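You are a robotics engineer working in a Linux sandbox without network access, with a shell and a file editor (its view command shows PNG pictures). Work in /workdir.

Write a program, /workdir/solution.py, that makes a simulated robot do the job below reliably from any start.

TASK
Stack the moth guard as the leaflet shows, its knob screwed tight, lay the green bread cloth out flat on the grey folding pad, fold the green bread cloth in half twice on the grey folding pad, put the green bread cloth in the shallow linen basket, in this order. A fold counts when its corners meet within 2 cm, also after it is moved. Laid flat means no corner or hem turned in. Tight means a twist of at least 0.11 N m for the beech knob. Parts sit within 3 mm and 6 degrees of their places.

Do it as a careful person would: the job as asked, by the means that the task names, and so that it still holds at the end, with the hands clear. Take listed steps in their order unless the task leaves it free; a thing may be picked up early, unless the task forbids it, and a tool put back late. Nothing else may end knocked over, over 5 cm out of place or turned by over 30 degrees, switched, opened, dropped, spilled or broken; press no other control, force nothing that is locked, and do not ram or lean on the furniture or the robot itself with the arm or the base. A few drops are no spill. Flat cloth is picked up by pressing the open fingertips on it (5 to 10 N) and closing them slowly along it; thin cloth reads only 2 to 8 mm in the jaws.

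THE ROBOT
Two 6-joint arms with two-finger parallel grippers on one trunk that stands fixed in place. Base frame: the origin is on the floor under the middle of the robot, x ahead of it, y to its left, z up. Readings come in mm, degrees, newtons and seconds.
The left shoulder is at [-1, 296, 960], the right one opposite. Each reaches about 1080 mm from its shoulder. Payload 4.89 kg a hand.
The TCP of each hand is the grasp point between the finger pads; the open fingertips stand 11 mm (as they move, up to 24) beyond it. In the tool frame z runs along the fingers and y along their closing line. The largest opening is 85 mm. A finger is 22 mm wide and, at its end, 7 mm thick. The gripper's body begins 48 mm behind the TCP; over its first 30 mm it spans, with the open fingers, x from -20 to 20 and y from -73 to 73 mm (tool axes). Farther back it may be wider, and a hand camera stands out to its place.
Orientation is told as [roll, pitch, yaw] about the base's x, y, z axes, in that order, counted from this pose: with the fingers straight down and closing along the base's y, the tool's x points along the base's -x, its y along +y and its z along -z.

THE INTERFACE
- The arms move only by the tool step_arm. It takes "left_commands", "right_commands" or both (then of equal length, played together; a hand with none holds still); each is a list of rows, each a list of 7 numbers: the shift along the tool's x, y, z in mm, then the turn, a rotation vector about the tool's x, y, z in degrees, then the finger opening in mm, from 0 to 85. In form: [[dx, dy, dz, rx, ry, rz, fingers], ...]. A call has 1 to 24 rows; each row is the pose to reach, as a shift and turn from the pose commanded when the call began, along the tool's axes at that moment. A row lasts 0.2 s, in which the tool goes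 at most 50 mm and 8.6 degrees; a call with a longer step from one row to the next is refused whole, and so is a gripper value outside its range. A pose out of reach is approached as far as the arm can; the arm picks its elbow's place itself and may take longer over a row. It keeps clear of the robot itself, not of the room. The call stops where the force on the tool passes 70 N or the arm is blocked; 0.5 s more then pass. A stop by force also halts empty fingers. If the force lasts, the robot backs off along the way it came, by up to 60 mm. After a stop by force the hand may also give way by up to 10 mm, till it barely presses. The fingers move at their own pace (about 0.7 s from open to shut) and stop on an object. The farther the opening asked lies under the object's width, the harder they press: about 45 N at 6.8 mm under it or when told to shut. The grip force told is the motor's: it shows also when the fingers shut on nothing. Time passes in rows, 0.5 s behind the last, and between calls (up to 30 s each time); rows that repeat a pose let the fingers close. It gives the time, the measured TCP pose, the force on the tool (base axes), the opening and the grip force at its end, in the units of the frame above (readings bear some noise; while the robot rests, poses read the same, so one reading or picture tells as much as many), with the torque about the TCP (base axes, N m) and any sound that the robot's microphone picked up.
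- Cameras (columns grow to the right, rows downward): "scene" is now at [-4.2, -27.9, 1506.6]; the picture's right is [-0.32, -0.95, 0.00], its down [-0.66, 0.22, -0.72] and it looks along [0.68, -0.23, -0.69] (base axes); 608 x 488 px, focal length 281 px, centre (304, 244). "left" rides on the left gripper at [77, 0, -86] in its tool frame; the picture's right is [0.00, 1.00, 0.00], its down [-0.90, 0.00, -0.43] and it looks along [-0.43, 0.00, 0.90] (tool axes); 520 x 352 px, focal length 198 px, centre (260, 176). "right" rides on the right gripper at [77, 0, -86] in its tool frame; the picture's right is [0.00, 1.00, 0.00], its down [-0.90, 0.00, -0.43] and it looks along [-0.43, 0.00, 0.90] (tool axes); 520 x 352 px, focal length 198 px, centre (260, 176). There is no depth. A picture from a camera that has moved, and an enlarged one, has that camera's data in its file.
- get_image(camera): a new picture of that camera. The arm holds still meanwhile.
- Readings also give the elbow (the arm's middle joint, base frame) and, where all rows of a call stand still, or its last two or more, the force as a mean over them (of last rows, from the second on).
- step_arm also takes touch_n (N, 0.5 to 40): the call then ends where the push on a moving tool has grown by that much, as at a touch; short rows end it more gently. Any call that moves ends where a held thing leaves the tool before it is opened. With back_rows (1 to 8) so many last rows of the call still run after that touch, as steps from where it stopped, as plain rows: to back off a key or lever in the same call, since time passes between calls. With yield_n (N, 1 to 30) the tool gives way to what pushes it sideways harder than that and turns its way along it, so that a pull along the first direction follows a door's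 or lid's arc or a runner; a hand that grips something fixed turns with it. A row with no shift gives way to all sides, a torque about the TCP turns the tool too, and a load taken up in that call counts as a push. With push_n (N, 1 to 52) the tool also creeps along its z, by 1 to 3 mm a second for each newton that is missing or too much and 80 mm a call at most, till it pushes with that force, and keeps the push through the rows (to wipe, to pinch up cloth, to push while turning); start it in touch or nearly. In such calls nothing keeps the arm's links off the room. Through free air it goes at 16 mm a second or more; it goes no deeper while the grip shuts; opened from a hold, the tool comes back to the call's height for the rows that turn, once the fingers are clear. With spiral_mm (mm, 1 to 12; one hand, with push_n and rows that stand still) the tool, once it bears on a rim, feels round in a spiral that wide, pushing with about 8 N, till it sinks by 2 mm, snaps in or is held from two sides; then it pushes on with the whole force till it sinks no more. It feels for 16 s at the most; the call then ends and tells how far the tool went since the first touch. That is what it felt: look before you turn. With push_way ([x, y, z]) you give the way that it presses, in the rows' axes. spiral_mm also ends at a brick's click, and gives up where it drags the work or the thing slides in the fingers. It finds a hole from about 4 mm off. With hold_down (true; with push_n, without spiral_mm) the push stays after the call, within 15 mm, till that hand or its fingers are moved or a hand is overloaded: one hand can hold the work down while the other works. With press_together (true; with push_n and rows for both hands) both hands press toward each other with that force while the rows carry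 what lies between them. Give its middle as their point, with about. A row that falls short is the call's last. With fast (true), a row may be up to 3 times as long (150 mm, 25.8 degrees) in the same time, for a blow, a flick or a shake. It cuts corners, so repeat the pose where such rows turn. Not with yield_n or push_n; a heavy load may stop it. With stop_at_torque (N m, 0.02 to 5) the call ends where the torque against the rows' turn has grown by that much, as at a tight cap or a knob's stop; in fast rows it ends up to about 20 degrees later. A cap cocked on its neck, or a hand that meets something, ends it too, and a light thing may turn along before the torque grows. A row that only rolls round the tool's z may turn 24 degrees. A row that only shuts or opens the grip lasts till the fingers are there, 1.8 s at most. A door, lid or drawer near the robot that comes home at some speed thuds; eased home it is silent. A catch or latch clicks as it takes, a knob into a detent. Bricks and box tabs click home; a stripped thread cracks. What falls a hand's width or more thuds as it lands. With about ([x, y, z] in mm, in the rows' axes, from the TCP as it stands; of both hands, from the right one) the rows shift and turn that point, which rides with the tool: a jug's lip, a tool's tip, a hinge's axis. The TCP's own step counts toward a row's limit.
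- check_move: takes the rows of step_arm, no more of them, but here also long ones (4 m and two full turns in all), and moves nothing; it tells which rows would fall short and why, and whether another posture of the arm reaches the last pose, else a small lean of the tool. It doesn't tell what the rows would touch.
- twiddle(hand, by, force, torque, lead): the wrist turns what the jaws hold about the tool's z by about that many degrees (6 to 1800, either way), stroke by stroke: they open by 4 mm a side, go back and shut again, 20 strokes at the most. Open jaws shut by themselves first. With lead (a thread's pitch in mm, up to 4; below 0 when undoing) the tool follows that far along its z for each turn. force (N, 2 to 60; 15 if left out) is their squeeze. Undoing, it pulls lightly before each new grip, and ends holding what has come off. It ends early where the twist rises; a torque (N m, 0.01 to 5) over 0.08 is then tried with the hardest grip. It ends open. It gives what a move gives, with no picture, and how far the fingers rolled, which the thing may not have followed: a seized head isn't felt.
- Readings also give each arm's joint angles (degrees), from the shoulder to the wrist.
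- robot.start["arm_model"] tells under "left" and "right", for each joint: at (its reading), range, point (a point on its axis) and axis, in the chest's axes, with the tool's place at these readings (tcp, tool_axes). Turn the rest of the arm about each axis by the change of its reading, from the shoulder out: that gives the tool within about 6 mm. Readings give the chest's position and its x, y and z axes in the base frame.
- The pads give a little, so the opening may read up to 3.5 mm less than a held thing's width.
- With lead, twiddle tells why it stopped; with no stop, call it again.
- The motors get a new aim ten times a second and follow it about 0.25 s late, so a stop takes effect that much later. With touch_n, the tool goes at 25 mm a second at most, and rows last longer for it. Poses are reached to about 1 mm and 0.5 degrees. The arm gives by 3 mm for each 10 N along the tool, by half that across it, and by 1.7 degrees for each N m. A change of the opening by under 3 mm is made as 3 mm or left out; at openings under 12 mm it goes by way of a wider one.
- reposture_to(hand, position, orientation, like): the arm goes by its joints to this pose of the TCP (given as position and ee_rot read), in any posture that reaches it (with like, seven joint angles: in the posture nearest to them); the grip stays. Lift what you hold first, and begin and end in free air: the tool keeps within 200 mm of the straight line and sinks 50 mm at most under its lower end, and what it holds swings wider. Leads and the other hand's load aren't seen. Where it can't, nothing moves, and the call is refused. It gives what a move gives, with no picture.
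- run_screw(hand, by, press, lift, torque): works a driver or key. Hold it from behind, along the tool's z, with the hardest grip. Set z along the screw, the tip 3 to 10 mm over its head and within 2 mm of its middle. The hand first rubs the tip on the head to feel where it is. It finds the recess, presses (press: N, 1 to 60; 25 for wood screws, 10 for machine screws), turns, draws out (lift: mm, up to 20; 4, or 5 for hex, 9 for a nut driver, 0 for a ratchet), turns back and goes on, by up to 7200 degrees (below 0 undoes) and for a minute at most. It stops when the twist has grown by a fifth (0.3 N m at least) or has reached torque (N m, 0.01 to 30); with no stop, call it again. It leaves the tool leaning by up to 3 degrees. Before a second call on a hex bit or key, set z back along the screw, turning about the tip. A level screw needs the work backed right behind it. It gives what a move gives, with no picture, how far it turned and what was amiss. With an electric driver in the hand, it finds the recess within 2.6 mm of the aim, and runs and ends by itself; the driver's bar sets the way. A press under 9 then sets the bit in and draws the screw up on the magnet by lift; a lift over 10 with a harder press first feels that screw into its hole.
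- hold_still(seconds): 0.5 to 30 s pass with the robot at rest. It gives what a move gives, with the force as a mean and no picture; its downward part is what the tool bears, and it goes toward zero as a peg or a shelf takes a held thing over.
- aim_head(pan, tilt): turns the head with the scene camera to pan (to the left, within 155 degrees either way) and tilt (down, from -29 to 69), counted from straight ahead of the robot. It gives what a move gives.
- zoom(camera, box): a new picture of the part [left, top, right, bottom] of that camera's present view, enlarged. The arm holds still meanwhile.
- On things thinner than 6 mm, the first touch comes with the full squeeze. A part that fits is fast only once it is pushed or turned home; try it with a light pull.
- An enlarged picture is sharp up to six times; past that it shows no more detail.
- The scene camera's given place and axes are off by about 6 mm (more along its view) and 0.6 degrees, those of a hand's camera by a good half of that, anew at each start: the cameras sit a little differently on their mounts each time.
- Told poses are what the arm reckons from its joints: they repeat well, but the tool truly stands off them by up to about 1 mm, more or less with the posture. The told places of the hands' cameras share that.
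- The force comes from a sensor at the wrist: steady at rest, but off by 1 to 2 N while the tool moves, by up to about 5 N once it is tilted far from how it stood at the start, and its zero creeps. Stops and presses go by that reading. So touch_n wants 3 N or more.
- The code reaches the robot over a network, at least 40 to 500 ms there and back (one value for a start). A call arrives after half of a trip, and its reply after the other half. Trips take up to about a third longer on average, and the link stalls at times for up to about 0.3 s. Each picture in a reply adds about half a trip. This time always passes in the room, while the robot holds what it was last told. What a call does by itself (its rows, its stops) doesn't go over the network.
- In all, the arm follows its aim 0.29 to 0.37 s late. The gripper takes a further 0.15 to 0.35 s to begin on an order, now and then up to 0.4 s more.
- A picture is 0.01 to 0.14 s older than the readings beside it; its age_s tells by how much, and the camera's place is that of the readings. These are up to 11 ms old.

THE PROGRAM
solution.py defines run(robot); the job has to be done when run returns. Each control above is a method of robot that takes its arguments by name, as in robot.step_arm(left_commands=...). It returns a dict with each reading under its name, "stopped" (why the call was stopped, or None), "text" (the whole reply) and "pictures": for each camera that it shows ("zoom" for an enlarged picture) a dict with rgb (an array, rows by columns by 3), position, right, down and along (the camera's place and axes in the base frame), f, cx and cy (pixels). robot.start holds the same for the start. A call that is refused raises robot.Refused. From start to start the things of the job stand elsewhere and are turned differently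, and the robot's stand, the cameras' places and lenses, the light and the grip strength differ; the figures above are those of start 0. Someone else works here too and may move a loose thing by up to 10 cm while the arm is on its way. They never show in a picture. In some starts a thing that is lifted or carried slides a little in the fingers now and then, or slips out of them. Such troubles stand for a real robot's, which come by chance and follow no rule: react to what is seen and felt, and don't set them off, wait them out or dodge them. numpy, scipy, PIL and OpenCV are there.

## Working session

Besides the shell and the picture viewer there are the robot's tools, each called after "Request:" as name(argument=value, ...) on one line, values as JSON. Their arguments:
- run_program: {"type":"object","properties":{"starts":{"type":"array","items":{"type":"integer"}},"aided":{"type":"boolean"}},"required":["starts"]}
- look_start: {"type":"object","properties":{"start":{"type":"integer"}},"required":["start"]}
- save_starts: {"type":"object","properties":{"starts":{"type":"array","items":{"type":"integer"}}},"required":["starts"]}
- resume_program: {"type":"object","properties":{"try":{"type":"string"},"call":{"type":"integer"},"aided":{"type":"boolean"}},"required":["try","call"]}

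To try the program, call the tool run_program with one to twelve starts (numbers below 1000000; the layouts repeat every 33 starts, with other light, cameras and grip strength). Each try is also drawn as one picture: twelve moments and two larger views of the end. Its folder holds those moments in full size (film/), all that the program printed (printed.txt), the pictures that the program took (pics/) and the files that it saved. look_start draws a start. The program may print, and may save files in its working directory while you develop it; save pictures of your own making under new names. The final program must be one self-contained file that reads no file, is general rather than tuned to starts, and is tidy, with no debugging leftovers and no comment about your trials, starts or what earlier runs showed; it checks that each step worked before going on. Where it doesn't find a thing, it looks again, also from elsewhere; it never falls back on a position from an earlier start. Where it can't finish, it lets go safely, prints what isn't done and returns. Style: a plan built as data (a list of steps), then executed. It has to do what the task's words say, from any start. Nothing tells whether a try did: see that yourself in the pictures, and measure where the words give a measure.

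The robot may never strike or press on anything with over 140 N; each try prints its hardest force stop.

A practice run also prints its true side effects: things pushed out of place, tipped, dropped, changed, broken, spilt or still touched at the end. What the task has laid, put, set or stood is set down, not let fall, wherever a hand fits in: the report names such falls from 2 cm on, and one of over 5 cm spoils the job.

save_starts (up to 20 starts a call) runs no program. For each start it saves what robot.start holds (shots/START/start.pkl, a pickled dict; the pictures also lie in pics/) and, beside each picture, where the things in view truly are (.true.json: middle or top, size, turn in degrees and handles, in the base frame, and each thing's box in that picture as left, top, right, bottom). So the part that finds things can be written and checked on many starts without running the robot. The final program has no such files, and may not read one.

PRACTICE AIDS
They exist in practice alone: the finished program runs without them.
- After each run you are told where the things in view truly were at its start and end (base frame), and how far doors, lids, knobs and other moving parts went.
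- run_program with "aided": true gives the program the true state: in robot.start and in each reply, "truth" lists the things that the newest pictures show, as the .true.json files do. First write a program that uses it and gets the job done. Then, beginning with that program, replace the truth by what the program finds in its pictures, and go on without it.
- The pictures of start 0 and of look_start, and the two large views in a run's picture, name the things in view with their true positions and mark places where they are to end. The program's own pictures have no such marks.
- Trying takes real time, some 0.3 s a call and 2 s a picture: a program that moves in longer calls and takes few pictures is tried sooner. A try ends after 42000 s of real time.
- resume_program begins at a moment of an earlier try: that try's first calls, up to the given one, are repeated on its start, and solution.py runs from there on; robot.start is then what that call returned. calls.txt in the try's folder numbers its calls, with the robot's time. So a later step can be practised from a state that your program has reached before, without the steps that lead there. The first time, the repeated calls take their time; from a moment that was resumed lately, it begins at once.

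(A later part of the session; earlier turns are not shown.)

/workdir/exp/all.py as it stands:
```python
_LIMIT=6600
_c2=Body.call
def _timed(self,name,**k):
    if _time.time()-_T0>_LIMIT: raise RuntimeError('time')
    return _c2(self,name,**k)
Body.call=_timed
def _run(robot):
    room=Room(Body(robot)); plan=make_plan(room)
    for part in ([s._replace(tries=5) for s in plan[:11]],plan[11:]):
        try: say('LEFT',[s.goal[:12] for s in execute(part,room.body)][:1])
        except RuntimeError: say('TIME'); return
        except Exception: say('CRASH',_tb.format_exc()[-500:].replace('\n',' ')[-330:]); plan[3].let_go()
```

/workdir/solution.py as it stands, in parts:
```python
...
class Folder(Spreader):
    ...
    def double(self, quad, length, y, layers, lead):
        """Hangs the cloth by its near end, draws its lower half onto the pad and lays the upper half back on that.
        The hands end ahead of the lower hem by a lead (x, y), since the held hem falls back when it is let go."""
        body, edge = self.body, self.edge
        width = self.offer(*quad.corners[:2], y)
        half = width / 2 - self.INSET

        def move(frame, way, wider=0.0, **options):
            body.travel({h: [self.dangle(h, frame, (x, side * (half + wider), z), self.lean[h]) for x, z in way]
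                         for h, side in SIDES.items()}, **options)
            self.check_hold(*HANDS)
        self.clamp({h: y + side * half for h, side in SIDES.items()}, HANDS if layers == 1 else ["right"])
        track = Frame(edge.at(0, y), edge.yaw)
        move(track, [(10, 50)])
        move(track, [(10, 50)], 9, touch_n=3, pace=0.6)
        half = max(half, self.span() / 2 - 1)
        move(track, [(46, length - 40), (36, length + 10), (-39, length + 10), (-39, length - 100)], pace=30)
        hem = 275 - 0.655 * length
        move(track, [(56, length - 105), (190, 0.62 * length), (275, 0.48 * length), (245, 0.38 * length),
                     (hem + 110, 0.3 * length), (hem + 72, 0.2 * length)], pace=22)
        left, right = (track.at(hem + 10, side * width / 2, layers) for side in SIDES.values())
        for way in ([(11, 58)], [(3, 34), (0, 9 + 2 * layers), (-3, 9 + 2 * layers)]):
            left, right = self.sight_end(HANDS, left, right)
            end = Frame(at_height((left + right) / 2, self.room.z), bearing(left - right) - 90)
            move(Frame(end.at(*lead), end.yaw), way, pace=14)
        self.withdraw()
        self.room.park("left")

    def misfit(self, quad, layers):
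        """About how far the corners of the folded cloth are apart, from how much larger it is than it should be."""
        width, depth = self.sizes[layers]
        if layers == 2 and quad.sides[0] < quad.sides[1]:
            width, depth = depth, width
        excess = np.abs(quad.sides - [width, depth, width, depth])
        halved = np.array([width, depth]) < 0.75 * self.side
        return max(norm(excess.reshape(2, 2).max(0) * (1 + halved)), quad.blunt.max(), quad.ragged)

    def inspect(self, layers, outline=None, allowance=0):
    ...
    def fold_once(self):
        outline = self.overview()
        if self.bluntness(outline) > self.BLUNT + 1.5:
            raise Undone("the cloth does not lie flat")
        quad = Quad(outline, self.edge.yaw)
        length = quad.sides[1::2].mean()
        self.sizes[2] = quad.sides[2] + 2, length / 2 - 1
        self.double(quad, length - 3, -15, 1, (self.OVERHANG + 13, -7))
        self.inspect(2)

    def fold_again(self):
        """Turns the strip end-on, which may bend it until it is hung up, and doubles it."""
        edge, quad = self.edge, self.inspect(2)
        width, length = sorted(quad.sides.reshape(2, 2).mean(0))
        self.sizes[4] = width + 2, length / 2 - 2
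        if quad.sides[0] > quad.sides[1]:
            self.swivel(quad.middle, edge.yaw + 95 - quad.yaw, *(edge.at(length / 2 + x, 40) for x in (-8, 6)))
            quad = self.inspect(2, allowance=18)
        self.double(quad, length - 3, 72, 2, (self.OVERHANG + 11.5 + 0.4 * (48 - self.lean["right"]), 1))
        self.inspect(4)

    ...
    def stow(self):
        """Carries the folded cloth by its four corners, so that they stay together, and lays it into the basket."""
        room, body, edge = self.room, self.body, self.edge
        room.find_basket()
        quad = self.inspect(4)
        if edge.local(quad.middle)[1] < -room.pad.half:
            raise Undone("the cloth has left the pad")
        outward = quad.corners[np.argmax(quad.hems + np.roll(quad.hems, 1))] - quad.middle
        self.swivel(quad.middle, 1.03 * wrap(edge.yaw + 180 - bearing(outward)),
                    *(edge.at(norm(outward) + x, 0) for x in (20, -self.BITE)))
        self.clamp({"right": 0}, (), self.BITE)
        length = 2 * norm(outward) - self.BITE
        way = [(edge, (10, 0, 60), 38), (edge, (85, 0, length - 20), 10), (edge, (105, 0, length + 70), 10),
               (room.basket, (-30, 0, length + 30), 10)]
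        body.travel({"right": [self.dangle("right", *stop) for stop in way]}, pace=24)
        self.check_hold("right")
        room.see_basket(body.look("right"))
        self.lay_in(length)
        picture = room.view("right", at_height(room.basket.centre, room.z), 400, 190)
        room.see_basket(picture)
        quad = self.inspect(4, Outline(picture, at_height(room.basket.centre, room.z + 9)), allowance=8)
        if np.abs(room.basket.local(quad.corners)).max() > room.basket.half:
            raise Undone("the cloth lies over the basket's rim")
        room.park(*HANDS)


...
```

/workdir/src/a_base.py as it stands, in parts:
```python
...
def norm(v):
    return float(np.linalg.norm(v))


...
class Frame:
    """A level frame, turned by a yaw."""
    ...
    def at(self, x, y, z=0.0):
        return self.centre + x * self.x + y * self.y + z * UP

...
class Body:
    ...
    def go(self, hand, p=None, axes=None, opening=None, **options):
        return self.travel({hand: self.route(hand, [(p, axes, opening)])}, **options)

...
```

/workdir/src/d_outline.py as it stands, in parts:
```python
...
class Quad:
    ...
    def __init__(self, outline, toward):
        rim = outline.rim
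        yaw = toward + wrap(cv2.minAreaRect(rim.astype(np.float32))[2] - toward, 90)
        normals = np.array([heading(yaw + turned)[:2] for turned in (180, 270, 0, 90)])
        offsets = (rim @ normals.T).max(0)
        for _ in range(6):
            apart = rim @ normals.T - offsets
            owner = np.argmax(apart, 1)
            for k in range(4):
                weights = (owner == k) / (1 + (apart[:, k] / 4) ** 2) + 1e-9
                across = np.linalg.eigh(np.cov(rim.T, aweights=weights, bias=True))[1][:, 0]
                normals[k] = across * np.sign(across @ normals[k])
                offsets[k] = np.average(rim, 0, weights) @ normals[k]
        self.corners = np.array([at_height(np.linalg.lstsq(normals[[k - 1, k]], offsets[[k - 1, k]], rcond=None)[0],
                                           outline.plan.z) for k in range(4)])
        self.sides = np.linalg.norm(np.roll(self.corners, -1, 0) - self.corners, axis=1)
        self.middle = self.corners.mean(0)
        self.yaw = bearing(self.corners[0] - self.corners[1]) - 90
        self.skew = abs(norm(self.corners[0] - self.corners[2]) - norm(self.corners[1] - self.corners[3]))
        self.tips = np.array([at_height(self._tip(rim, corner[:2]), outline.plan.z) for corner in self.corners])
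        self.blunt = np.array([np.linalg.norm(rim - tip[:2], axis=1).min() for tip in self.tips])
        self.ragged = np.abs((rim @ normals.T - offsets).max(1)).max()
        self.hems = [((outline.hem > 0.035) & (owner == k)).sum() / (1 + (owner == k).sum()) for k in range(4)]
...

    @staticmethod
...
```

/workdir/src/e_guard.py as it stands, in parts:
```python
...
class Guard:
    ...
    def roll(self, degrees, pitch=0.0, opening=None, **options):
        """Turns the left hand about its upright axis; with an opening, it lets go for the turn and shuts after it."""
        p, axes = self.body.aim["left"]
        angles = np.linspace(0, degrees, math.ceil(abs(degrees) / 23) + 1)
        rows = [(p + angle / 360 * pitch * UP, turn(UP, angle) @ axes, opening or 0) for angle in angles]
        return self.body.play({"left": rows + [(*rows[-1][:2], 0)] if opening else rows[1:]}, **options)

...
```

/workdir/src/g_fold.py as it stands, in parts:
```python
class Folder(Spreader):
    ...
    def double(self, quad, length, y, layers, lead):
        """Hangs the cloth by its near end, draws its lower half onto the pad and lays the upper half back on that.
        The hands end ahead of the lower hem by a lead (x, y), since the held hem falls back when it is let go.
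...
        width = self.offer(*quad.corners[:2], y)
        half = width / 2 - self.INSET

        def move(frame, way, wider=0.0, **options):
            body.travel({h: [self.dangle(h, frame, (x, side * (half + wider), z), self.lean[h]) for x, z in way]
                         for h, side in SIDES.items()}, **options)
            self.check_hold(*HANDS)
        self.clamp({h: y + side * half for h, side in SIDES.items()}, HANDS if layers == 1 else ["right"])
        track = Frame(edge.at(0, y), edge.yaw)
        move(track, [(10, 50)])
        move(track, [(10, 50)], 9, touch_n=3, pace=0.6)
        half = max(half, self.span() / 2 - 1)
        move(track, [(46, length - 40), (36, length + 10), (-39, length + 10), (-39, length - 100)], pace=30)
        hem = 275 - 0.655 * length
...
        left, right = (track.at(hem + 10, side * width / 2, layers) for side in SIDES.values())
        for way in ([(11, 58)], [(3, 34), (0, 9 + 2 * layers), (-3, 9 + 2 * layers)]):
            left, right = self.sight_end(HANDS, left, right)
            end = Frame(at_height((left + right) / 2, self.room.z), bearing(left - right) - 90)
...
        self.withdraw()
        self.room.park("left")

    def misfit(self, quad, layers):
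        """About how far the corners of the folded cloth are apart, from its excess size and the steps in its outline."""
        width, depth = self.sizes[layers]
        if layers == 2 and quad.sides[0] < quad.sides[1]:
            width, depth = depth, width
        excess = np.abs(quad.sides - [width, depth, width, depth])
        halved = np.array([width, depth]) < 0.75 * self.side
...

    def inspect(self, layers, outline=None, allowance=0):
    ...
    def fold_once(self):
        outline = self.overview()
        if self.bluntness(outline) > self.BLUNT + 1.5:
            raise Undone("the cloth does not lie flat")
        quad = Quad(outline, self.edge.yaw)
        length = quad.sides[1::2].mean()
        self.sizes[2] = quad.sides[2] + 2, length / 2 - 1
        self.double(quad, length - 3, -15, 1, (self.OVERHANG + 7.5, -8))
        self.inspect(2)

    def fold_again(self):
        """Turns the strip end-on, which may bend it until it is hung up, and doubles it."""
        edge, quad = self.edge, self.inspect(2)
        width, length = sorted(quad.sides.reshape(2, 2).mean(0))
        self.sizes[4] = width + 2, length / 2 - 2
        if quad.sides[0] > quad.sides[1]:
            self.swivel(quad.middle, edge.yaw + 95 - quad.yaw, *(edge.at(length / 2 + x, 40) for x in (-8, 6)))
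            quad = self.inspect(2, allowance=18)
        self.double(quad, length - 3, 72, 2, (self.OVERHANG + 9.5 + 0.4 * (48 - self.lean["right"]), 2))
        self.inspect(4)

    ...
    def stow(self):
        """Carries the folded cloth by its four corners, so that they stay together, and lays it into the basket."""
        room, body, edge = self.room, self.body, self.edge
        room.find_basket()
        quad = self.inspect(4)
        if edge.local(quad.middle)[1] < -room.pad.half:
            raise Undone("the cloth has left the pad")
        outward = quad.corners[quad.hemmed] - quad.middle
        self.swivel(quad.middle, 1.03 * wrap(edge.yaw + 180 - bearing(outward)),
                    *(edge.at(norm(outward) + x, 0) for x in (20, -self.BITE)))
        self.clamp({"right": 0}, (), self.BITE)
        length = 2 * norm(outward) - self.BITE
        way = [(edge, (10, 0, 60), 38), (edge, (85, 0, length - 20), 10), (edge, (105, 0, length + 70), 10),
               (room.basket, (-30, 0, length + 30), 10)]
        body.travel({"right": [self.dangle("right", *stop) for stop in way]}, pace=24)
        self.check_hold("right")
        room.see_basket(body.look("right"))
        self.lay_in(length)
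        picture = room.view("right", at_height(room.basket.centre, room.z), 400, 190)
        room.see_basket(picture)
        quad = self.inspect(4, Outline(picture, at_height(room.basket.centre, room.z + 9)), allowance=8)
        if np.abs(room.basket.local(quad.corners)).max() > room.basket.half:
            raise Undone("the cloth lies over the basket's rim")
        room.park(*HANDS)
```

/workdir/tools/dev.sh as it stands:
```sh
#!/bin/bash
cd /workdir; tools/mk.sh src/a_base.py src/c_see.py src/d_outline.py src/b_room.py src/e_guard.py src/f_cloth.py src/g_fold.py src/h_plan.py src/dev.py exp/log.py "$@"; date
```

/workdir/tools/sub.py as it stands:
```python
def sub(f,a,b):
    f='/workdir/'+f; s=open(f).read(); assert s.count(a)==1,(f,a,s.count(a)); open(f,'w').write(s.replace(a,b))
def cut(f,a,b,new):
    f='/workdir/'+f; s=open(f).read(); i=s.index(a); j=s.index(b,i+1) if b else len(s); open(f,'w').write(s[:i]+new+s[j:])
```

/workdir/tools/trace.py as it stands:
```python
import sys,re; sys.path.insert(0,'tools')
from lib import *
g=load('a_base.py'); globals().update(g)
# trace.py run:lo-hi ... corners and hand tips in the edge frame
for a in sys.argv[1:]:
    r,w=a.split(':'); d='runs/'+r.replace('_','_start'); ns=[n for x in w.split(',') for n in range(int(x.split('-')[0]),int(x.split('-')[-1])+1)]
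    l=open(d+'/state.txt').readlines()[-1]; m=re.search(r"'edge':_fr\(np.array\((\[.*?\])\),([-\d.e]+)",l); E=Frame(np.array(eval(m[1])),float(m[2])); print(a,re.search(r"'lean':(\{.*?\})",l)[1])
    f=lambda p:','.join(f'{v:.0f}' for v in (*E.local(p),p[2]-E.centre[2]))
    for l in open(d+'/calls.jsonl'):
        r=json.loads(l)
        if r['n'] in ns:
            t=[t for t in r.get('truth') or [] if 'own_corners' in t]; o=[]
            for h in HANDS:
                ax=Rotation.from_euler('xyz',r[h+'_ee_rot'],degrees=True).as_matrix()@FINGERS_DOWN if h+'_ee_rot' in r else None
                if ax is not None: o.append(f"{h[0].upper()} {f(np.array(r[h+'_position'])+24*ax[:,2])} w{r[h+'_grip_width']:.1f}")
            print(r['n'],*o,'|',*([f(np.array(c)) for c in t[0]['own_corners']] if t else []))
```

```bash
cd /workdir && python3 - <<'E'
import sys; sys.path.insert(0,'tools')
from sub import *
sub('src/g_fold.py','''        The hands end ahead of the lower hem by a lead (x, y), since the held hem falls back when it is let go."""
        body, edge = self.body, self.edge
''','''        The hands end ahead of the lower hem by a lead (x, y), since the held hem falls back when it is let go.
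        A lead to the side needs a slanted crease, which turns the upper half."""
        body, edge, slant = self.body, self.edge, -math.degrees(2 * lead[1] / length)
''')
sub('src/g_fold.py','''        move(track, [(56, length - 105), (190, 0.62 * length), (275, 0.48 * length), (245, 0.38 * length),
                     (hem + 110, 0.3 * length), (hem + 72, 0.2 * length)], pace=22)
''','''        move(track, [(56, length - 105), (190, 0.62 * length), (275, 0.48 * length)], pace=22)
        move(Frame(track.at(hem, lead[1]), edge.yaw + slant),
             [(245 - hem, 0.38 * length), (110, 0.3 * length), (72, 0.2 * length)], pace=22)
''')
sub('src/g_fold.py','move(Frame(end.at(*lead), end.yaw), way, pace=14)','move(Frame(end.at(*lead), end.yaw + slant), way, pace=14)')
sub('src/g_fold.py','(self.OVERHANG + 13, -7))','(self.OVERHANG + 7.5, -8))')
sub('src/g_fold.py','''(self.OVERHANG + 11.5 + 0.4 * (48 - self.lean["right"]), 1))''','''(self.OVERHANG + 9.5 + 0.4 * (48 - self.lean["right"]), 2))''')
sub('src/g_fold.py','''        return max(norm(excess.reshape(2, 2).max(0) * (1 + halved)), quad.blunt.max(), quad.ragged)
''','''        notch = 1.65 * quad.blunt[quad.hemmed] * (layers == 4)
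        return max(norm(excess.reshape(2, 2).max(0) * (1 + halved)), quad.blunt.max(), quad.ragged, notch)
''')
sub('src/g_fold.py','''from how much larger it is than it should be."""''','''from its excess size and the steps in its outline."""''')
sub('src/g_fold.py','quad.corners[np.argmax(quad.hems + np.roll(quad.hems, 1))]','quad.corners[quad.hemmed]')
sub('src/d_outline.py',''' / (1 + (owner == k).sum()) for k in range(4)]
''',''' / (1 + (owner == k).sum()) for k in range(4)]
        self.hemmed = np.argmax(self.hems + np.roll(self.hems, 1))
''')
E
grep -hE "##" runs/059_start*/log.txt | cut -c1-130; grep -E "\.tip|took" runs/059_start875/log.txt | sed 's/^\[ *[0-9]*|\([0-9]*\)|[0-9]*s\]/\1/' | tr '\n' ';'
```

```text
[2121|379|879s] ## Could not fold the cloth in half again: the corners of the cloth do not meet.
[2128|384|888s] ## Could not fold the cloth in half: the cloth does not lie flat.
[2737|470|1086s] ## Could not lay the cloth out flat: the cloth has slipped from the jaws.
[3565|592|1384s] ## Could not fold the cloth in half: the corners of the cloth do not meet.
[  95|31|72s] ## Could not stack part 1, a cedar ring: stopped in row 6 (left hand): the held thing left the tool; the commanded p
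[ 316|92|221s] ## Could not stack part 3, a cedar ring: stopped in row 4 (left hand): the held thing left the tool; the commanded 
[2565|421|1030s] ## Could not fold the cloth in half: the corners of the cloth do not meet.
[4353|685|1718s] ## Could not fold the cloth in half again: the corners of the cloth do not meet.
[4362|690|1728s] ## Could not fold the cloth in half: the cloth does not lie flat.
[2579|389|998s] ## Could not lay the cloth out flat: stopped in row 3 (left hand): the arm was blocked (arm near the other arm); t
[2598|394|1006s] ## Could not lay the cloth out flat: a hand did not reach its place.
[4694|682|1755s] ## Could not lay the cloth out flat: the cloth does not come to lie flat.
[1851|338|703s] ## Could not fold the cloth in half: the cloth does not lie flat.
[2256|399|960s] ## Could not fold the cloth in half again: the corners of the cloth do not meet.
[2264|404|970s] ## Could not fold the cloth in half: the cloth does not lie flat.
[3247|550|1336s] ## Could not fold the cloth in half again: the corners of the cloth do not meet.
[3255|555|1345s] ## Could not fold the cloth in half: the cloth does not lie flat.
[3088|463|1155s] ## Could not lay the cloth out flat: stopped in row 9 (left hand): the held thing left the tool; the commanded po
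[3524|497|1241s] ## Could not lay the cloth out flat: the cloth does not hang from the hand.
[5321|758|1890s] ## Could not fold the cloth in half again: the corners of the cloth do not meet.
[5329|763|1899s] ## Could not fold the cloth in half: the cloth does not lie flat.
[ 342|107|225s] ## Could not stack part 4, a lavender capsule: stopped in row 8 (left hand): the held thing left the tool; the com
287 .tip [6,3,2];288 took 133 l1/23 r3/79;298 .tip [-3,-2,3];299 took 414 l1/24 r3/8;309 .tip [7,-16,14];310 took 429 l1/53 r3/11;347 .tip [6,-3,-1];348 took 353 l1/54 r3/20;358 .tip [17,-1,-3];359 took 442 l1/45 r3/19;427 .tip [1,-3,7];428 took 259 l1/24 r3/182;438 .tip [1,0,1];439 took 401 l1/24 r3/2;449 .tip [1,-6,6];450 took 434 l1/24 r3/3;514 .tip [5,-5,0];515 took 283 l1/12 r3/190;525 .tip [5,-0,0];526 took 434 l1/11 r3/9;536 .tip [2,-3,-1];537 took 444 l1/12 r3/8;587 .tip [-2,-0,2];588 took 454 l2/23 r0/15;643 .tip [-9,15,14];644 took 440 l0/37 r2/19;699 .tip [6,-4,0];700 took 460 l2/22 r0/15;730 .tip [1,1,0];731 took 397 l2/21 r0/14;741 .tip [0,-5,5];742 took 430 l2/22 r0/14;848 .tip [2,-3,1];849 took 278 l2/18 r0/185;859 .tip [4,2,0];860 took 416 l2/20 r0/19;870 .tip [1,-2,-1];871 took 418 l2/12 r0/20;926 .tip [3,-7,-1];927 took 454 l0/25 r2/19;
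```

```bash
cd /workdir && python3 tools/trace.py 059_875:359-396 | grep -E " [LR] " | cut -c1-150; python3 - <<'E'
import json
for r in map(json.loads,open('/workdir/runs/059_start875/calls.jsonl')):
    if r['n'] in (388,389,393,394): print(r['n'],{k:r[k] for k in r if 'force' in k or 'elbow' in k or 'ee_rot' in k},str(r.get('stopped'))[:80])
E
```

```text
359 L 152,91,201 w1.3 R 125,40,636 w1.6 | 135,-0,325 125,130,207 88,74,353 114,30,654
360 L -3,87,316 w1.3 R 213,-224,316 w1.6 | 70,-17,98 -13,96,363 93,-64,82 216,-235,337
361 L -42,143,316 w1.3 R 252,-280,317 w1.6 | 82,-36,143 -48,147,364 126,-59,130 255,-292,337
362 L 65,212,6 w1.3 R 309,-138,6 w1.6 | 59,-43,1 59,216,55 89,-84,1 312,-149,26
363 L 65,212,7 w1.3 R 309,-138,105 w56.0 | 59,-43,1 59,216,55 89,-84,1 306,-161,15
364 L 65,212,7 w1.3 R 206,-5,332 w85.1 | 59,-43,1 59,216,55 89,-84,1 306,-161,15
366 L 65,212,7 w1.3 R 242,-5,362 w85.1 | 59,-43,1 59,216,55 89,-84,1 306,-161,15
368 L 65,212,7 w1.3 R 104,-65,20 w38.1 | 59,-43,1 59,216,55 89,-84,1 306,-161,15
369 L 65,212,7 w1.3 R 104,-66,1 w38.1 | 59,-44,1 59,216,55 89,-84,1 306,-161,15
370 L 65,212,7 w1.3 R 106,-65,2 w1.9 | 47,-53,1 59,216,55 109,-85,1 292,-170,23
371 L 65,212,7 w1.3 R 103,-66,10 w1.9 | 46,-53,1 59,216,55 106,-86,8 290,-170,23
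372 L 152,116,404 w1.3 R 151,-138,404 w1.9 | 107,-125,386 128,133,443 151,-159,402 187,-129,89
373 L 152,134,405 w1.6 R 151,-157,404 w1.9 | 68,172,178 129,150,445 151,-177,402 171,-110,81
375 L 152,135,405 w1.3 R 151,-157,404 w1.9 | 132,223,175 136,156,446 151,-178,402 153,-124,78
376 L 152,131,404 w1.3 R 151,-153,404 w1.9 | 86,206,167 129,145,445 151,-174,402 157,-117,78
377 L 152,128,404 w1.3 R 151,-151,404 w1.9 | 86,210,161 132,139,448 151,-171,402 156,-117,78
378 L 153,134,405 w1.3 R 151,-156,404 w1.9 | 86,206,169 131,148,446 150,-177,402 157,-117,79
379 L 173,130,284 w1.3 R 172,-151,284 w1.9 | 107,180,43 155,141,328 172,-171,283 261,-113,1
380 L -77,132,8 w1.3 R -74,-150,7 w1.9 | 108,201,1 -81,131,56 -74,-171,5 250,-117,1
381 L -77,132,8 w1.3 R -74,-150,107 w56.3 | 111,204,1 -81,131,57 17,-121,-117 233,-123,1
382 L -77,132,8 w1.3 R 206,-5,333 w85.1 | 111,204,1 -81,132,57 13,-123,-118 233,-123,1
384 L -77,132,8 w1.3 R 242,-5,364 w85.1 | 111,204,1 -82,131,57 13,-123,-118 233,-123,1
386 L -77,132,8 w1.3 R 177,52,22 w70.4 | 111,204,1 -81,131,56 12,-123,-118 233,-123,1
387 L -77,132,8 w1.3 R 178,52,0 w70.4 | 111,204,1 -81,132,57 13,-123,-118 233,-123,1
388 L -77,132,8 w1.3 R 178,52,0 w70.7 | 111,204,1 -82,132,57 13,-123,-118 233,-123,1
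389 L -78,132,10 w56.0 R 178,52,0 w70.4 | 113,210,1 -28,168,-166 3,-167,-122 232,-122,1
390 L -113,133,17 w56.0 R 178,52,0 w70.4 | 113,209,1 -6,172,-165 17,-162,-122 232,-122,1
391 L -112,132,171 w56.0 R 178,52,0 w70.4 | 113,209,1 -12,171,-165 15,-161,-123 232,-122,1
392 L -112,132,171 w85.1 R 178,52,0 w70.4 | 113,209,1 -13,171,-165 15,-161,-123 232,-122,1
393 L -112,132,171 w85.1 R 178,52,0 w70.4 | 113,209,1 -13,171,-165 15,-161,-123 232,-122,1
394 L -112,132,171 w85.1 R 178,52,60 w70.4 | 113,210,1 -7,175,-168 6,-173,-123 230,-122,1
395 L -161,842,306 w85.1 R 178,52,60 w70.4 | 113,210,1 -7,175,-168 3,-175,-123 230,-122,1
396 L -160,842,307 w85.1 R -96,-115,307 w85.1 | 113,210,1 -7,175,-168 3,-175,-123 230,-122,1
388 {'left_ee_rot': [0.4, 0.4, -3.5], 'left_wrist_force': [-0.1, 0.1, -0.1], 'left_grip_force': 34.8, 'left_elbow': [280.0, 168.8, 1223.1], 'right_ee_rot': [0.0, -32.2, 6.6], 'right_wrist_force': [0.3, 0.3, 7.2], 'right_grip_force': 2.1, 'right_elbow': [343.1, -446.0, 1276.0]} None
389 {'left_ee_rot': [0.3, 0.3, -3.5], 'left_wrist_force': [-0.4, 0.3, 0.0], 'left_grip_force': 0.0, 'left_elbow': [279.0, 168.9, 1224.0], 'right_ee_rot': [-0.1, -32.1, 6.6], 'right_wrist_force': [1.2, 0.3, 0.2], 'right_grip_force': 0.0, 'right_elbow': [342.0, -446.0, 1276.9]} stopped in row 3 (left hand): the arm was blocked (arm near the other arm); the 
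393 {'left_ee_rot': [0.3, 0.3, -3.5], 'left_wrist_force': [-0.7, 0.7, -1.3], 'left_grip_force': 0.0, 'left_elbow': [229.0, 211.3, 1289.1], 'right_ee_rot': [-0.1, -32.2, 6.6], 'right_wrist_force': [0.9, 0.3, 1.0], 'right_grip_force': 0.0, 'right_elbow': [342.0, -446.0, 1276.9]} None
394 {'left_ee_rot': [0.3, 0.4, -3.5], 'left_wrist_force': [-0.4, 0.2, -1.1], 'left_grip_force': 0.1, 'left_elbow': [229.0, 211.3, 1289.1], 'right_ee_rot': [0.0, -32.2, 6.6], 'right_wrist_force': [1.0, 0.7, -1.2], 'right_grip_force': 0.1, 'right_elbow': [295.0, -441.0, 1314.0]} None
```

```bash
cd /workdir && sed -i 's/_LIMIT=6600/_LIMIT=5400/' exp/all.py && tools/dev.sh exp/all.py && python3 -c "import ast;ast.parse(open('solution.py').read())"
```

```text
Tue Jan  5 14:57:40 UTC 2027
```

Request:
run_program(starts=[882,883,884,885,886,887,888,889,890,893,908,911], aided=true)

```text
start 882: the program ran to its end; ended at 1224 s after 566 calls; force stops 0; side effects: none; picture: runs/060_start882/film.png
truly, at the start (base frame, mm): moth guard foot middle [768.0, 97.0, 828.0], turned 138.0 degrees; cedar ring middle [649.0, 255.0, 759.0], turned -11.0 degrees; lavender capsule middle [814.0, 250.0, 763.0], turned -84.0 degrees; cedar ring middle [670.0, 150.0, 759.0], turned -84.0 degrees; lavender capsule middle [878.0, 247.0, 763.0], turned 43.0 degrees; cedar ring middle [738.0, 186.0, 759.0], turned 73.0 degrees; lavender capsule middle [939.0, 147.0, 761.0], turned -46.0 degrees; cedar ring middle [663.0, 33.0, 759.0], turned -54.0 degrees; beech knob middle [872.0, 89.0, 764.0], turned -109.0 degrees; green bread cloth middle [831.0, -159.0, 770.0], its own corners [[913.0, -141.0, 757.0], [854.0, -226.0, 744.0], [730.0, -217.0, 744.0], [853.0, -87.0, 781.0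]], 19% lying open; basket top [874.0, -539.0, 748.0], turned -75.0 degrees; moth guard board middle [783.0, 162.0, 747.0], turned -84.0 degrees
truly, at the end (base frame, mm): moth guard foot middle [767.0, 99.0, 828.0], turned 138.0 degrees; cedar ring middle [766.0, 100.0, 812.0], turned -23.0 degrees; lavender capsule middle [767.0, 100.0, 794.0], turned -99.0 degrees; cedar ring middle [767.0, 99.0, 885.0], turned -93.0 degrees; lavender capsule middle [767.0, 99.0, 830.0], turned 20.0 degrees; cedar ring middle [768.0, 99.0, 775.0], turned 64.0 degrees; lavender capsule middle [766.0, 99.0, 867.0], turned -66.0 degrees; cedar ring middle [767.0, 99.0, 849.0], turned -47.0 degrees; beech knob middle [767.0, 99.0, 905.0], turned 49.0 degrees; green bread cloth middle [886.0, -546.0, 752.0], its own corners [[782.0, -485.0, 749.0], [782.0, -493.0, 755.0], [790.0, -482.0, 754.0], [784.0, -488.0, 751.0]], 26% lying open; grey folding pad top [863.0, -177.0, 743.0], turned -84.0 degrees; basket top [874.0, -539.0, 748.0], turned -75.0 degrees

start 883: the program ran to its end; ended at 956 s after 418 calls; force stops 0; side effects: none; picture: runs/060_start883/film.png
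truly, at the start (base frame, mm): moth guard foot middle [793.0, 6.0, 820.0], turned -89.0 degrees; cedar ring middle [831.0, 196.0, 754.0], turned -41.0 degrees; lavender capsule middle [840.0, 95.0, 761.0], turned 40.0 degrees; cedar ring middle [649.0, 86.0, 757.0], turned 17.0 degrees; lavender capsule middle [911.0, 155.0, 761.0], turned -89.0 degrees; cedar ring middle [752.0, 152.0, 757.0], turned -89.0 degrees; lavender capsule middle [922.0, 66.0, 761.0], turned 47.0 degrees; cedar ring middle [647.0, -29.0, 757.0], turned 71.0 degrees; beech knob middle [857.0, -10.0, 762.0], turned 4.0 degrees; green bread cloth middle [769.0, -265.0, 762.0], its own corners [[884.0, -232.0, 742.0], [810.0, -339.0, 742.0], [665.0, -250.0, 742.0], [785.0, -112.0, 743.0]], 30% lying open; grey folding pad top [844.0, -272.0, 741.0], turned -89.0 degrees; basket top [806.0, -679.0, 746.0], turned -92.0 degrees; moth guard board middle [792.0, 72.0, 746.0], turned -89.0 degrees
truly, at the end (base frame, mm): moth guard foot middle [793.0, 6.0, 820.0], turned -89.0 degrees; cedar ring middle [793.0, 6.0, 873.0], turned -44.0 degrees; lavender capsule middle [792.0, 6.0, 789.0], turned 30.0 degrees; cedar ring middle [793.0, 6.0, 839.0], turned -3.0 degrees; lavender capsule middle [793.0, 6.0, 822.0], turned -104.0 degrees; cedar ring middle [793.0, 6.0, 772.0], turned -91.0 degrees; lavender capsule middle [793.0, 6.0, 856.0], turned 46.0 degrees; cedar ring middle [792.0, 6.0, 805.0], turned 29.0 degrees; beech knob middle [793.0, 6.0, 891.0], turned -158.0 degrees; green bread cloth middle [811.0, -685.0, 750.0], its own corners [[732.0, -591.0, 747.0], [734.0, -597.0, 750.0], [743.0, -594.0, 751.0], [737.0, -593.0, 749.0]], 26% lying open; grey folding pad top [844.0,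 -272.0, 741.0], turned -89.0 degrees; basket top [806.0, -679.0, 746.0], turned -92.0 degrees

start 884: the program ran to its end; ended at 944 s after 420 calls; force stops 0; side effects: none; picture: runs/060_start884/film.png
truly, at the start (base frame, mm): moth guard foot middle [757.0, -59.0, 832.0], turned -93.0 degrees; cedar ring middle [628.0, 124.0, 764.0], turned -34.0 degrees; lavender capsule middle [804.0, 93.0, 768.0], turned -93.0 degrees; cedar ring middle [621.0, 15.0, 764.0], turned 71.0 degrees; lavender capsule middle [880.0, 90.0, 768.0], turned -93.0 degrees; cedar ring middle [737.0, 35.0, 764.0], turned -83.0 degrees; lavender capsule middle [827.0, 22.0, 768.0], turned -48.0 degrees; cedar ring middle [603.0, -73.0, 763.0], turned 25.0 degrees; beech knob middle [868.0, -69.0, 770.0], turned -93.0 degrees; green bread cloth middle [707.0, -333.0, 770.0], its own corners [[829.0, -297.0, 751.0], [751.0, -393.0, 749.0], [616.0, -321.0, 749.0], [690.0, -194.0, 749.0]], 27% lying open; grey folding pad top [789.0, -341.0, 748.0], turned -93.0 degrees; basket top [726.0, -747.0, 753.0], turned -99.0 degrees; moth guard board middle [760.0, 11.0, 753.0], turned -93.0 degrees; shallow linen basket middle [726.0, -747.0, 771.0], turned -99.0 degrees
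truly, at the end (base frame, mm): moth guard foot middle [757.0, -56.0, 832.0], turned -92.0 degrees; cedar ring middle [758.0, -56.0, 888.0], turned -84.0 degrees; lavender capsule middle [758.0, -56.0, 798.0], turned -92.0 degrees; cedar ring middle [758.0, -56.0, 852.0], turned 90.0 degrees; lavender capsule middle [758.0, -56.0, 870.0], turned -91.0 degrees; cedar ring middle [757.0, -56.0, 780.0], turned -107.0 degrees; lavender capsule middle [757.0, -56.0, 834.0], turned -46.0 degrees; cedar ring middle [757.0, -56.0, 816.0], turned 25.0 degrees; beech knob middle [757.0, -56.0, 908.0], turned -42.0 degrees; green bread cloth middle [731.0, -749.0, 757.0], its own corners [[657.0, -655.0, 757.0], [664.0, -654.0, 762.0], [661.0, -658.0, 763.0], [653.0, -655.0, 755.0]], 26% lying open; grey folding pad top [789.0, -341.0, 748.0], turned -93.0 degrees; basket top [726.0, -747.0, 753.0], turned -99.0 degrees

start 885: the program ran to its end; ended at 847 s after 402 calls; force stops 0; side effects: none; picture: runs/060_start885/film.png
truly, at the start (base frame, mm): moth guard foot middle [790.0, 22.0, 820.0], turned -86.0 degrees; cedar ring middle [631.0, 175.0, 750.0], turned -127.0 degrees; lavender capsule middle [820.0, 174.0, 754.0], turned -86.0 degrees; cedar ring middle [691.0, 71.0, 750.0], turned -113.0 degrees; lavender capsule middle [896.0, 179.0, 754.0], turned -86.0 degrees; cedar ring middle [788.0, 107.0, 750.0], turned -154.0 degrees; lavender capsule middle [899.0, 67.0, 754.0], turned 37.0 degrees; cedar ring middle [638.0, -43.0, 748.0], turned -70.0 degrees; beech knob middle [925.0, -1.0, 756.0], turned -64.0 degrees; green bread cloth middle [851.0, -245.0, 759.0], its own corners [[944.0, -223.0, 736.0], [878.0, -312.0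, 736.0], [752.0, -289.0, 736.0], [835.0, -169.0, 784.0]], 23% lying open; grey folding pad top [853.0, -252.0, 735.0], turned -86.0 degrees; basket top [809.0, -628.0, 739.0], turned -90.0 degrees; moth guard board middle [785.0, 89.0, 739.0], turned -86.0 degrees
truly, at the end (base frame, mm): moth guard foot middle [790.0, 21.0, 820.0], turned -87.0 degrees; cedar ring middle [790.0, 21.0, 804.0], turned -172.0 degrees; lavender capsule middle [790.0, 21.0, 785.0], turned -106.0 degrees; cedar ring middle [790.0, 21.0, 878.0], turned -114.0 degrees; lavender capsule middle [790.0, 21.0, 822.0], turned -109.0 degrees; cedar ring middle [789.0, 22.0, 767.0], turned -150.0 degrees; lavender capsule middle [790.0, 21.0, 859.0], turned 62.0 degrees; cedar ring middle [790.0, 22.0, 841.0], turned -56.0 degrees; beech knob middle [790.0, 21.0, 898.0], turned 6.0 degrees; green bread cloth middle [813.0, -632.0, 743.0], its own corners [[735.0, -544.0, 745.0], [729.0, -550.0, 745.0], [731.0, -547.0, 740.0], [730.0, -544.0, 742.0]], 27% lying open; grey folding pad top [853.0, -252.0, 735.0], turned -86.0 degrees; basket top [809.0, -628.0, 739.0], turned -90.0 degrees

start 886: the program ran to its end; ended at 1527 s after 672 calls; force stops 0; side effects: none; picture: runs/060_start886/film.png
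truly, at the start (base frame, mm): moth guard foot middle [812.0, 92.0, 835.0], turned -5.0 degrees; cedar ring middle [659.0, 278.0, 764.0], turned -59.0 degrees; lavender capsule middle [878.0, 241.0, 770.0], turned 170.0 degrees; cedar ring middle [707.0, 161.0, 766.0], turned -3.0 degrees; lavender capsule middle [823.0, 173.0, 770.0], turned 21.0 degrees; cedar ring middle [750.0, 244.0, 766.0], turned -87.0 degrees; lavender capsule middle [903.0, 175.0, 770.0], turned -87.0 degrees; cedar ring middle [671.0, 55.0, 766.0], turned 104.0 degrees; beech knob middle [905.0, 107.0, 771.0], turned -65.0 degrees; green bread cloth middle [893.0, -160.0, 774.0], its own corners [[987.0, -129.0, 770.0], [934.0, -227.0, 751.0], [779.0, -188.0, 751.0], [915.0, -20.0, 751.0]], 23% lying open; grey folding pad top [856.0, -178.0, 750.0], turned -87.0 degrees; moth guard board middle [791.0, 164.0, 754.0], turned -87.0 degrees
truly, at the end (base frame, mm): moth guard foot middle [814.0, 90.0, 835.0], turned -5.0 degrees; cedar ring middle [814.0, 90.0, 819.0], turned -101.0 degrees; lavender capsule middle [815.0, 90.0, 838.0], turned 166.0 degrees; cedar ring middle [814.0, 90.0, 782.0], turned -3.0 degrees; lavender capsule middle [814.0, 90.0, 801.0], turned 11.0 degrees; cedar ring middle [814.0, 90.0, 893.0], turned -106.0 degrees; lavender capsule middle [814.0, 90.0, 875.0], turned -50.0 degrees; cedar ring middle [815.0, 90.0, 856.0], turned 114.0 degrees; beech knob middle [814.0, 90.0, 914.0], turned -103.0 degrees; green bread cloth middle [811.0, -560.0, 759.0], its own corners [[712.0, -491.0, 759.0], [723.0, -489.0, 760.0], [719.0, -494.0, 766.0], [713.0, -489.0, 756.0]], 26% lying open; grey folding pad top [856.0, -178.0, 750.0], turned -87.0 degrees; basket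 top [809.0, -562.0, 755.0], turned -83.0 degrees

start 887: the program ran to its end; ended at 1147 s after 473 calls; force stops 0; side effects: none; picture: runs/060_start887/film.png
truly, at the start (base frame, mm): moth guard foot middle [792.0, 44.0, 825.0], turned -84.0 degrees; cedar ring middle [659.0, 182.0, 760.0], turned -84.0 degrees; lavender capsule middle [820.0, 165.0, 764.0], turned 117.0 degrees; cedar ring middle [668.0, 100.0, 760.0], turned -84.0 degrees; lavender capsule middle [894.0, 206.0, 764.0], turned -84.0 degrees; cedar ring middle [740.0, 117.0, 760.0], turned -165.0 degrees; lavender capsule middle [897.0, 152.0, 764.0], turned -175.0 degrees; cedar ring middle [675.0, -11.0, 760.0], turned 148.0 degrees; beech knob middle [884.0, 17.0, 765.0], turned 89.0 degrees; green bread cloth middle [772.0, -219.0, 766.0], its own corners [[886.0, -175.0, 746.0], [828.0, -288.0, 746.0], [671.0, -237.0, 746.0], [761.0, -64.0, 748.0]], 26% lying open; grey folding pad top [865.0, -227.0, 745.0], turned -84.0 degrees; basket top [868.0, -567.0, 750.0], turned -84.0 degrees; moth guard board middle [785.0, 112.0, 749.0], turned -84.0 degrees
truly, at the end (base frame, mm): moth guard foot middle [793.0, 42.0, 825.0], turned -86.0 degrees; cedar ring middle [793.0, 42.0, 810.0], turned -95.0 degrees; lavender capsule middle [794.0, 42.0, 793.0], turned 106.0 degrees; cedar ring middle [793.0, 42.0, 845.0], turned -90.0 degrees; lavender capsule middle [793.0, 42.0, 828.0], turned -83.0 degrees; cedar ring middle [793.0, 42.0, 776.0], turned -172.0 degrees; lavender capsule middle [794.0, 42.0, 862.0], turned 174.0 degrees; cedar ring middle [794.0, 42.0, 879.0], turned 149.0 degrees; beech knob middle [793.0, 42.0, 898.0], turned 73.0 degrees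; green bread cloth middle [873.0, -573.0, 754.0], its own corners [[779.0, -500.0, 751.0], [781.0, -500.0, 762.0], [790.0, -495.0, 758.0], [784.0, -502.0, 765.0]], 26% lying open; grey folding pad top [865.0, -227.0, 745.0], turned -84.0 degrees; basket top [868.0, -567.0, 750.0], turned -84.0 degrees

start 888: the program ran to its end; ended at 1696 s after 797 calls; force stops 0; side effects: none; picture: runs/060_start888/film.png
truly, at the start (base frame, mm): moth guard foot middle [775.0, -22.0, 830.0], turned -86.0 degrees; cedar ring middle [609.0, 154.0, 757.0], turned 93.0 degrees; lavender capsule middle [803.0, 134.0, 763.0], turned -86.0 degrees; cedar ring middle [634.0, 30.0, 759.0], turned 72.0 degrees; lavender capsule middle [731.0, 102.0, 763.0], turned 112.0 degrees; cedar ring middle [809.0, 68.0, 759.0], turned -101.0 degrees; lavender capsule middle [917.0, 40.0, 763.0], turned -14.0 degrees; cedar ring middle [625.0, -73.0, 758.0], turned -65.0 degrees; beech knob middle [846.0, -29.0, 765.0], turned -122.0 degrees; green bread cloth middle [843.0, -274.0, 764.0], its own corners [[965.0, -253.0, 746.0], [904.0, -337.0, 744.0], [721.0, -299.0, 744.0], [861.0, -133.0, 744.0]], 32% lying open; grey folding pad top [853.0, -297.0, 743.0], turned -83.0 degrees; basket top [811.0, -690.0, 749.0], turned -83.0 degrees; moth guard board middle [770.0, 47.0, 748.0], turned -86.0 degrees
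truly, at the end (base frame, mm): moth guard foot middle [774.0, -21.0, 830.0], turned -86.0 degrees; cedar ring middle [775.0, -21.0, 814.0], turned 57.0 degrees; lavender capsule middle [774.0, -21.0, 833.0], turned -91.0 degrees; cedar ring middle [775.0, -21.0, 890.0], turned 70.0 degrees; lavender capsule middle [774.0, -21.0, 795.0], turned 117.0 degrees; cedar ring middle [774.0, -21.0, 776.0], turned -107.0 degrees; lavender capsule middle [775.0, -22.0, 871.0], turned -21.0 degrees; cedar ring middle [775.0, -22.0, 852.0], turned -41.0 degrees; beech knob middle [774.0, -21.0, 911.0], turned -8.0 degrees; green bread cloth middle [811.0, -698.0, 752.0], its own corners [[718.0, -621.0, 751.0], [728.0, -621.0, 753.0], [721.0, -621.0, 760.0], [717.0, -620.0, 749.0]], 26% lying open; grey folding pad top [853.0, -297.0, 743.0], turned -83.0 degrees; basket top [811.0, -690.0, 749.0], turned -83.0 degrees

start 889: the program ran to its end; ended at 1805 s after 860 calls; force stops 0; side effects: mg ring1 on the floor; lc cloth is still touched; picture: runs/060_start889/film.png
truly, at the start (base frame, mm): moth guard foot middle [800.0, 54.0, 820.0], turned -82.0 degrees; cedar ring middle [613.0, 211.0, 746.0], turned 130.0 degrees; lavender capsule middle [816.0, 163.0, 753.0], turned -174.0 degrees; cedar ring middle [634.0, 108.0, 748.0], turned -69.0 degrees; lavender capsule middle [898.0, 216.0, 753.0], turned -82.0 degrees; cedar ring middle [742.0, 194.0, 748.0], turned -82.0 degrees; lavender capsule middle [905.0, 165.0, 753.0], turned -174.0 degrees; cedar ring middle [948.0, 65.0, 748.0], turned 69.0 degrees; beech knob middle [727.0, 138.0, 754.0], turned -113.0 degrees; green bread cloth middle [854.0, -199.0, 758.0], its own corners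 [[942.0, -162.0, 738.0], [878.0, -266.0, 733.0], [763.0, -244.0, 734.0], [871.0, -140.0, 781.0]], 20% lying open; basket top [953.0, -552.0, 737.0], turned -83.0 degrees; shallow linen basket middle [953.0, -552.0, 754.0], turned -83.0 degrees
truly, at the end (base frame, mm): moth guard foot middle [800.0, 55.0, 820.0], turned -82.0 degrees; cedar ring middle [368.0, -47.0, 19.0], turned 15.0 degrees; lavender capsule middle [800.0, 54.0, 785.0], turned -169.0 degrees; cedar ring middle [800.0, 55.0, 765.0], turned -91.0 degrees; lavender capsule middle [800.0, 54.0, 862.0], turned -169.0 degrees; green bread cloth middle [715.0, -227.0, 724.0], its own corners [[537.0, -108.0, 755.0], [854.0, -33.0, 741.0], [906.0, -393.0, 735.0], [646.0, -391.0, 625.0]], 81% lying open; grey folding pad top [873.0, -217.0, 733.0], turned -84.0 degrees; moth guard board middle [791.0, 121.0, 737.0], turned -82.0 degrees; moth guard leaflet middle [1194.0, -152.0, 865.0], turned -92.0 degrees; shallow linen basket middle [953.0, -552.0, 754.0], turned -83.0 degrees

start 890: the program ran to its end; ended at 887 s after 424 calls; force stops 0; side effects: none; picture: runs/060_start890/film.png
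truly, at the start (base frame, mm): moth guard foot middle [759.0, -25.0, 820.0], turned -87.0 degrees; cedar ring middle [629.0, 160.0, 744.0], turned 153.0 degrees; lavender capsule middle [792.0, 120.0, 751.0], turned -87.0 degrees; cedar ring middle [669.0, 56.0, 747.0], turned 91.0 degrees; lavender capsule middle [871.0, 90.0, 751.0], turned 26.0 degrees; cedar ring middle [716.0, 117.0, 747.0], turned -87.0 degrees; lavender capsule middle [779.0, 59.0, 751.0], turned 100.0 degrees; cedar ring middle [603.0, -41.0, 744.0], turned 7.0 degrees; beech knob middle [679.0, -22.0, 753.0], turned -140.0 degrees; green bread cloth middle [818.0, -296.0, 758.0], its own corners [[914.0, -255.0, 743.0], [843.0, -370.0, 732.0], [741.0, -376.0, 732.0], [844.0, -245.0, 784.0]], 20% lying open; basket top [794.0, -690.0, 736.0], turned -93.0 degrees; moth guard board middle [756.0, 40.0, 735.0], turned -87.0 degrees
truly, at the end (base frame, mm): moth guard foot middle [759.0, -26.0, 820.0], turned -88.0 degrees; cedar ring middle [758.0, -26.0, 842.0], turned 164.0 degrees; lavender capsule middle [759.0, -26.0, 823.0], turned -103.0 degrees; cedar ring middle [759.0, -26.0, 764.0], turned 93.0 degrees; lavender capsule middle [758.0, -26.0, 861.0], turned 19.0 degrees; cedar ring middle [758.0, -26.0, 881.0], turned -110.0 degrees; lavender capsule middle [759.0, -26.0, 784.0], turned 95.0 degrees; cedar ring middle [759.0, -26.0, 803.0], turned 16.0 degrees; beech knob middle [759.0, -26.0, 902.0], turned 0.0 degrees; green bread cloth middle [800.0, -706.0, 740.0], its own corners [[727.0, -612.0, 744.0], [742.0, -606.0, 738.0], [725.0, -616.0, 739.0], [725.0, -614.0, 737.0]], 26% lying open; grey folding pad top [817.0, -303.0, 731.0], turned -87.0 degrees; basket top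 [794.0, -690.0, 736.0], turned -93.0 degrees

start 893: the program ran to its end; ended at 1483 s after 622 calls; force stops 0; side effects: none; picture: runs/060_start893/film.png
truly, at the start (base frame, mm): moth guard foot middle [757.0, -122.0, 828.0], turned -97.0 degrees; cedar ring middle [661.0, 95.0, 756.0], turned -42.0 degrees; lavender capsule middle [757.0, -31.0, 763.0], turned 110.0 degrees; cedar ring middle [687.0, -37.0, 759.0], turned 77.0 degrees; lavender capsule middle [888.0, 20.0, 763.0], turned -97.0 degrees; cedar ring middle [740.0, 38.0, 759.0], turned -97.0 degrees; lavender capsule middle [879.0, -60.0, 763.0], turned -97.0 degrees; cedar ring middle [640.0, -157.0, 759.0], turned 170.0 degrees; beech knob middle [865.0, -139.0, 765.0], turned -97.0 degrees; green bread cloth middle [723.0, -377.0, 768.0], its own corners [[824.0, -370.0, 745.0], [741.0, -442.0, 744.0], [617.0, -385.0, 744.0], [751.0, -319.0, 774.0]], 22% lying open; basket top [654.0, -794.0, 748.0], turned -97.0 degrees; moth guard board middle [766.0, -52.0, 748.0], turned -97.0 degrees
truly, at the end (base frame, mm): moth guard foot middle [757.0, -119.0, 828.0], turned -97.0 degrees; cedar ring middle [757.0, -119.0, 849.0], turned -63.0 degrees; lavender capsule middle [756.0, -119.0, 794.0], turned 115.0 degrees; cedar ring middle [757.0, -119.0, 775.0], turned 77.0 degrees; lavender capsule middle [757.0, -118.0, 867.0], turned -111.0 degrees; cedar ring middle [757.0, -119.0, 885.0], turned -105.0 degrees; lavender capsule middle [757.0, -119.0, 830.0], turned -107.0 degrees; cedar ring middle [756.0, -119.0, 812.0], turned 162.0 degrees; beech knob middle [757.0, -119.0, 905.0], turned -65.0 degrees; green bread cloth middle [651.0, -805.0, 752.0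], its own corners [[582.0, -708.0, 755.0], [581.0, -708.0, 749.0], [579.0, -712.0, 757.0], [592.0, -708.0, 756.0]], 26% lying open; grey folding pad top [770.0, -399.0, 743.0], turned -97.0 degrees; basket top [654.0, -794.0, 748.0], turned -97.0 degrees

start 908: the program ran to its end; ended at 880 s after 412 calls; force stops 0; side effects: none; picture: runs/060_start908/film.png
truly, at the start (base frame, mm): moth guard foot middle [770.0, -103.0, 823.0], turned -6.0 degrees; cedar ring middle [651.0, 76.0, 755.0], turned -152.0 degrees; lavender capsule middle [796.0, 20.0, 759.0], turned -6.0 degrees; cedar ring middle [611.0, -5.0, 755.0], turned -111.0 degrees; lavender capsule middle [899.0, 32.0, 759.0], turned -83.0 degrees; cedar ring middle [725.0, 43.0, 755.0], turned -94.0 degrees; lavender capsule middle [900.0, -50.0, 759.0], turned 134.0 degrees; cedar ring middle [623.0, -133.0, 755.0], turned -85.0 degrees; beech knob middle [863.0, -116.0, 760.0], turned -94.0 degrees; green bread cloth middle [792.0, -359.0, 767.0], its own corners [[892.0, -344.0, 743.0], [805.0, -443.0, 739.0], [688.0, -416.0, 739.0], [830.0, -233.0, 762.0]], 20% lying open; grey folding pad top [778.0, -386.0, 738.0], turned -94.0 degrees; basket top [696.0, -762.0, 744.0], turned -97.0 degrees; moth guard board middle [756.0, -38.0, 743.0], turned -94.0 degrees
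truly, at the end (base frame, mm): moth guard foot middle [770.0, -103.0, 823.0], turned -6.0 degrees; cedar ring middle [770.0, -104.0, 881.0], turned 166.0 degrees; lavender capsule middle [770.0, -103.0, 789.0], turned -16.0 degrees; cedar ring middle [770.0, -103.0, 807.0], turned -120.0 degrees; lavender capsule middle [771.0, -103.0, 826.0], turned -118.0 degrees; cedar ring middle [770.0, -103.0, 771.0], turned -94.0 degrees; lavender capsule middle [770.0, -104.0, 862.0], turned 112.0 degrees; cedar ring middle [770.0, -103.0, 844.0], turned -71.0 degrees; beech knob middle [770.0, -103.0, 900.0], turned -106.0 degrees; green bread cloth middle [693.0, -763.0, 747.0], its own corners [[623.0, -672.0, 752.0], [622.0, -664.0, 745.0], [624.0, -666.0, 747.0], [627.0, -668.0, 752.0]], 26% lying open; grey folding pad top [778.0, -386.0, 738.0], turned -94.0 degrees; basket top [696.0, -762.0, 744.0], turned -97.0 degrees

start 911: the program ran to its end; ended at 983 s after 424 calls; force stops 0; side effects: none; picture: runs/060_start911/film.png
truly, at the start (base frame, mm): moth guard foot middle [766.0, -73.0, 823.0], turned -105.0 degrees; cedar ring middle [639.0, 140.0, 750.0], turned -162.0 degrees; lavender capsule middle [880.0, 41.0, 758.0], turned 80.0 degrees; cedar ring middle [643.0, 6.0, 754.0], turned -96.0 degrees; lavender capsule middle [795.0, 15.0, 758.0], turned -105.0 degrees; cedar ring middle [732.0, 76.0, 754.0], turned -96.0 degrees; lavender capsule middle [878.0, -16.0, 758.0], turned -96.0 degrees; cedar ring middle [634.0, -73.0, 754.0], turned -96.0 degrees; beech knob middle [865.0, -90.0, 759.0], turned -96.0 degrees; green bread cloth middle [721.0, -345.0, 764.0], its own corners [[838.0, -345.0, 739.0], [742.0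, -418.0, 739.0], [617.0, -387.0, 739.0], [781.0, -232.0, 739.0]], 23% lying open; grey folding pad top [767.0, -355.0, 738.0], turned -96.0 degrees; basket top [692.0, -764.0, 743.0], turned -104.0 degrees; moth guard board middle [761.0, -7.0, 742.0], turned -96.0 degrees; shallow linen basket middle [692.0, -764.0, 759.0], turned -104.0 degrees
truly, at the end (base frame, mm): moth guard foot middle [767.0, -74.0, 823.0], turned -106.0 degrees; cedar ring middle [766.0, -74.0, 844.0], turned -175.0 degrees; lavender capsule middle [766.0, -74.0, 863.0], turned 89.0 degrees; cedar ring middle [767.0, -74.0, 881.0], turned -112.0 degrees; lavender capsule middle [767.0, -74.0, 789.0], turned -111.0 degrees; cedar ring middle [767.0, -74.0, 770.0], turned -115.0 degrees; lavender capsule middle [767.0, -74.0, 826.0], turned -91.0 degrees; cedar ring middle [766.0, -74.0, 807.0], turned -88.0 degrees; beech knob middle [767.0, -74.0, 901.0], turned -178.0 degrees; green bread cloth middle [700.0, -764.0, 747.0], its own corners [[635.0, -667.0, 748.0], [642.0, -680.0, 752.0], [627.0, -664.0, 743.0], [626.0, -667.0, 745.0]], 26% lying open; grey folding pad top [767.0, -355.0, 738.0], turned -96.0 degrees; basket top [692.0, -764.0, 743.0], turned -104.0 degrees
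```

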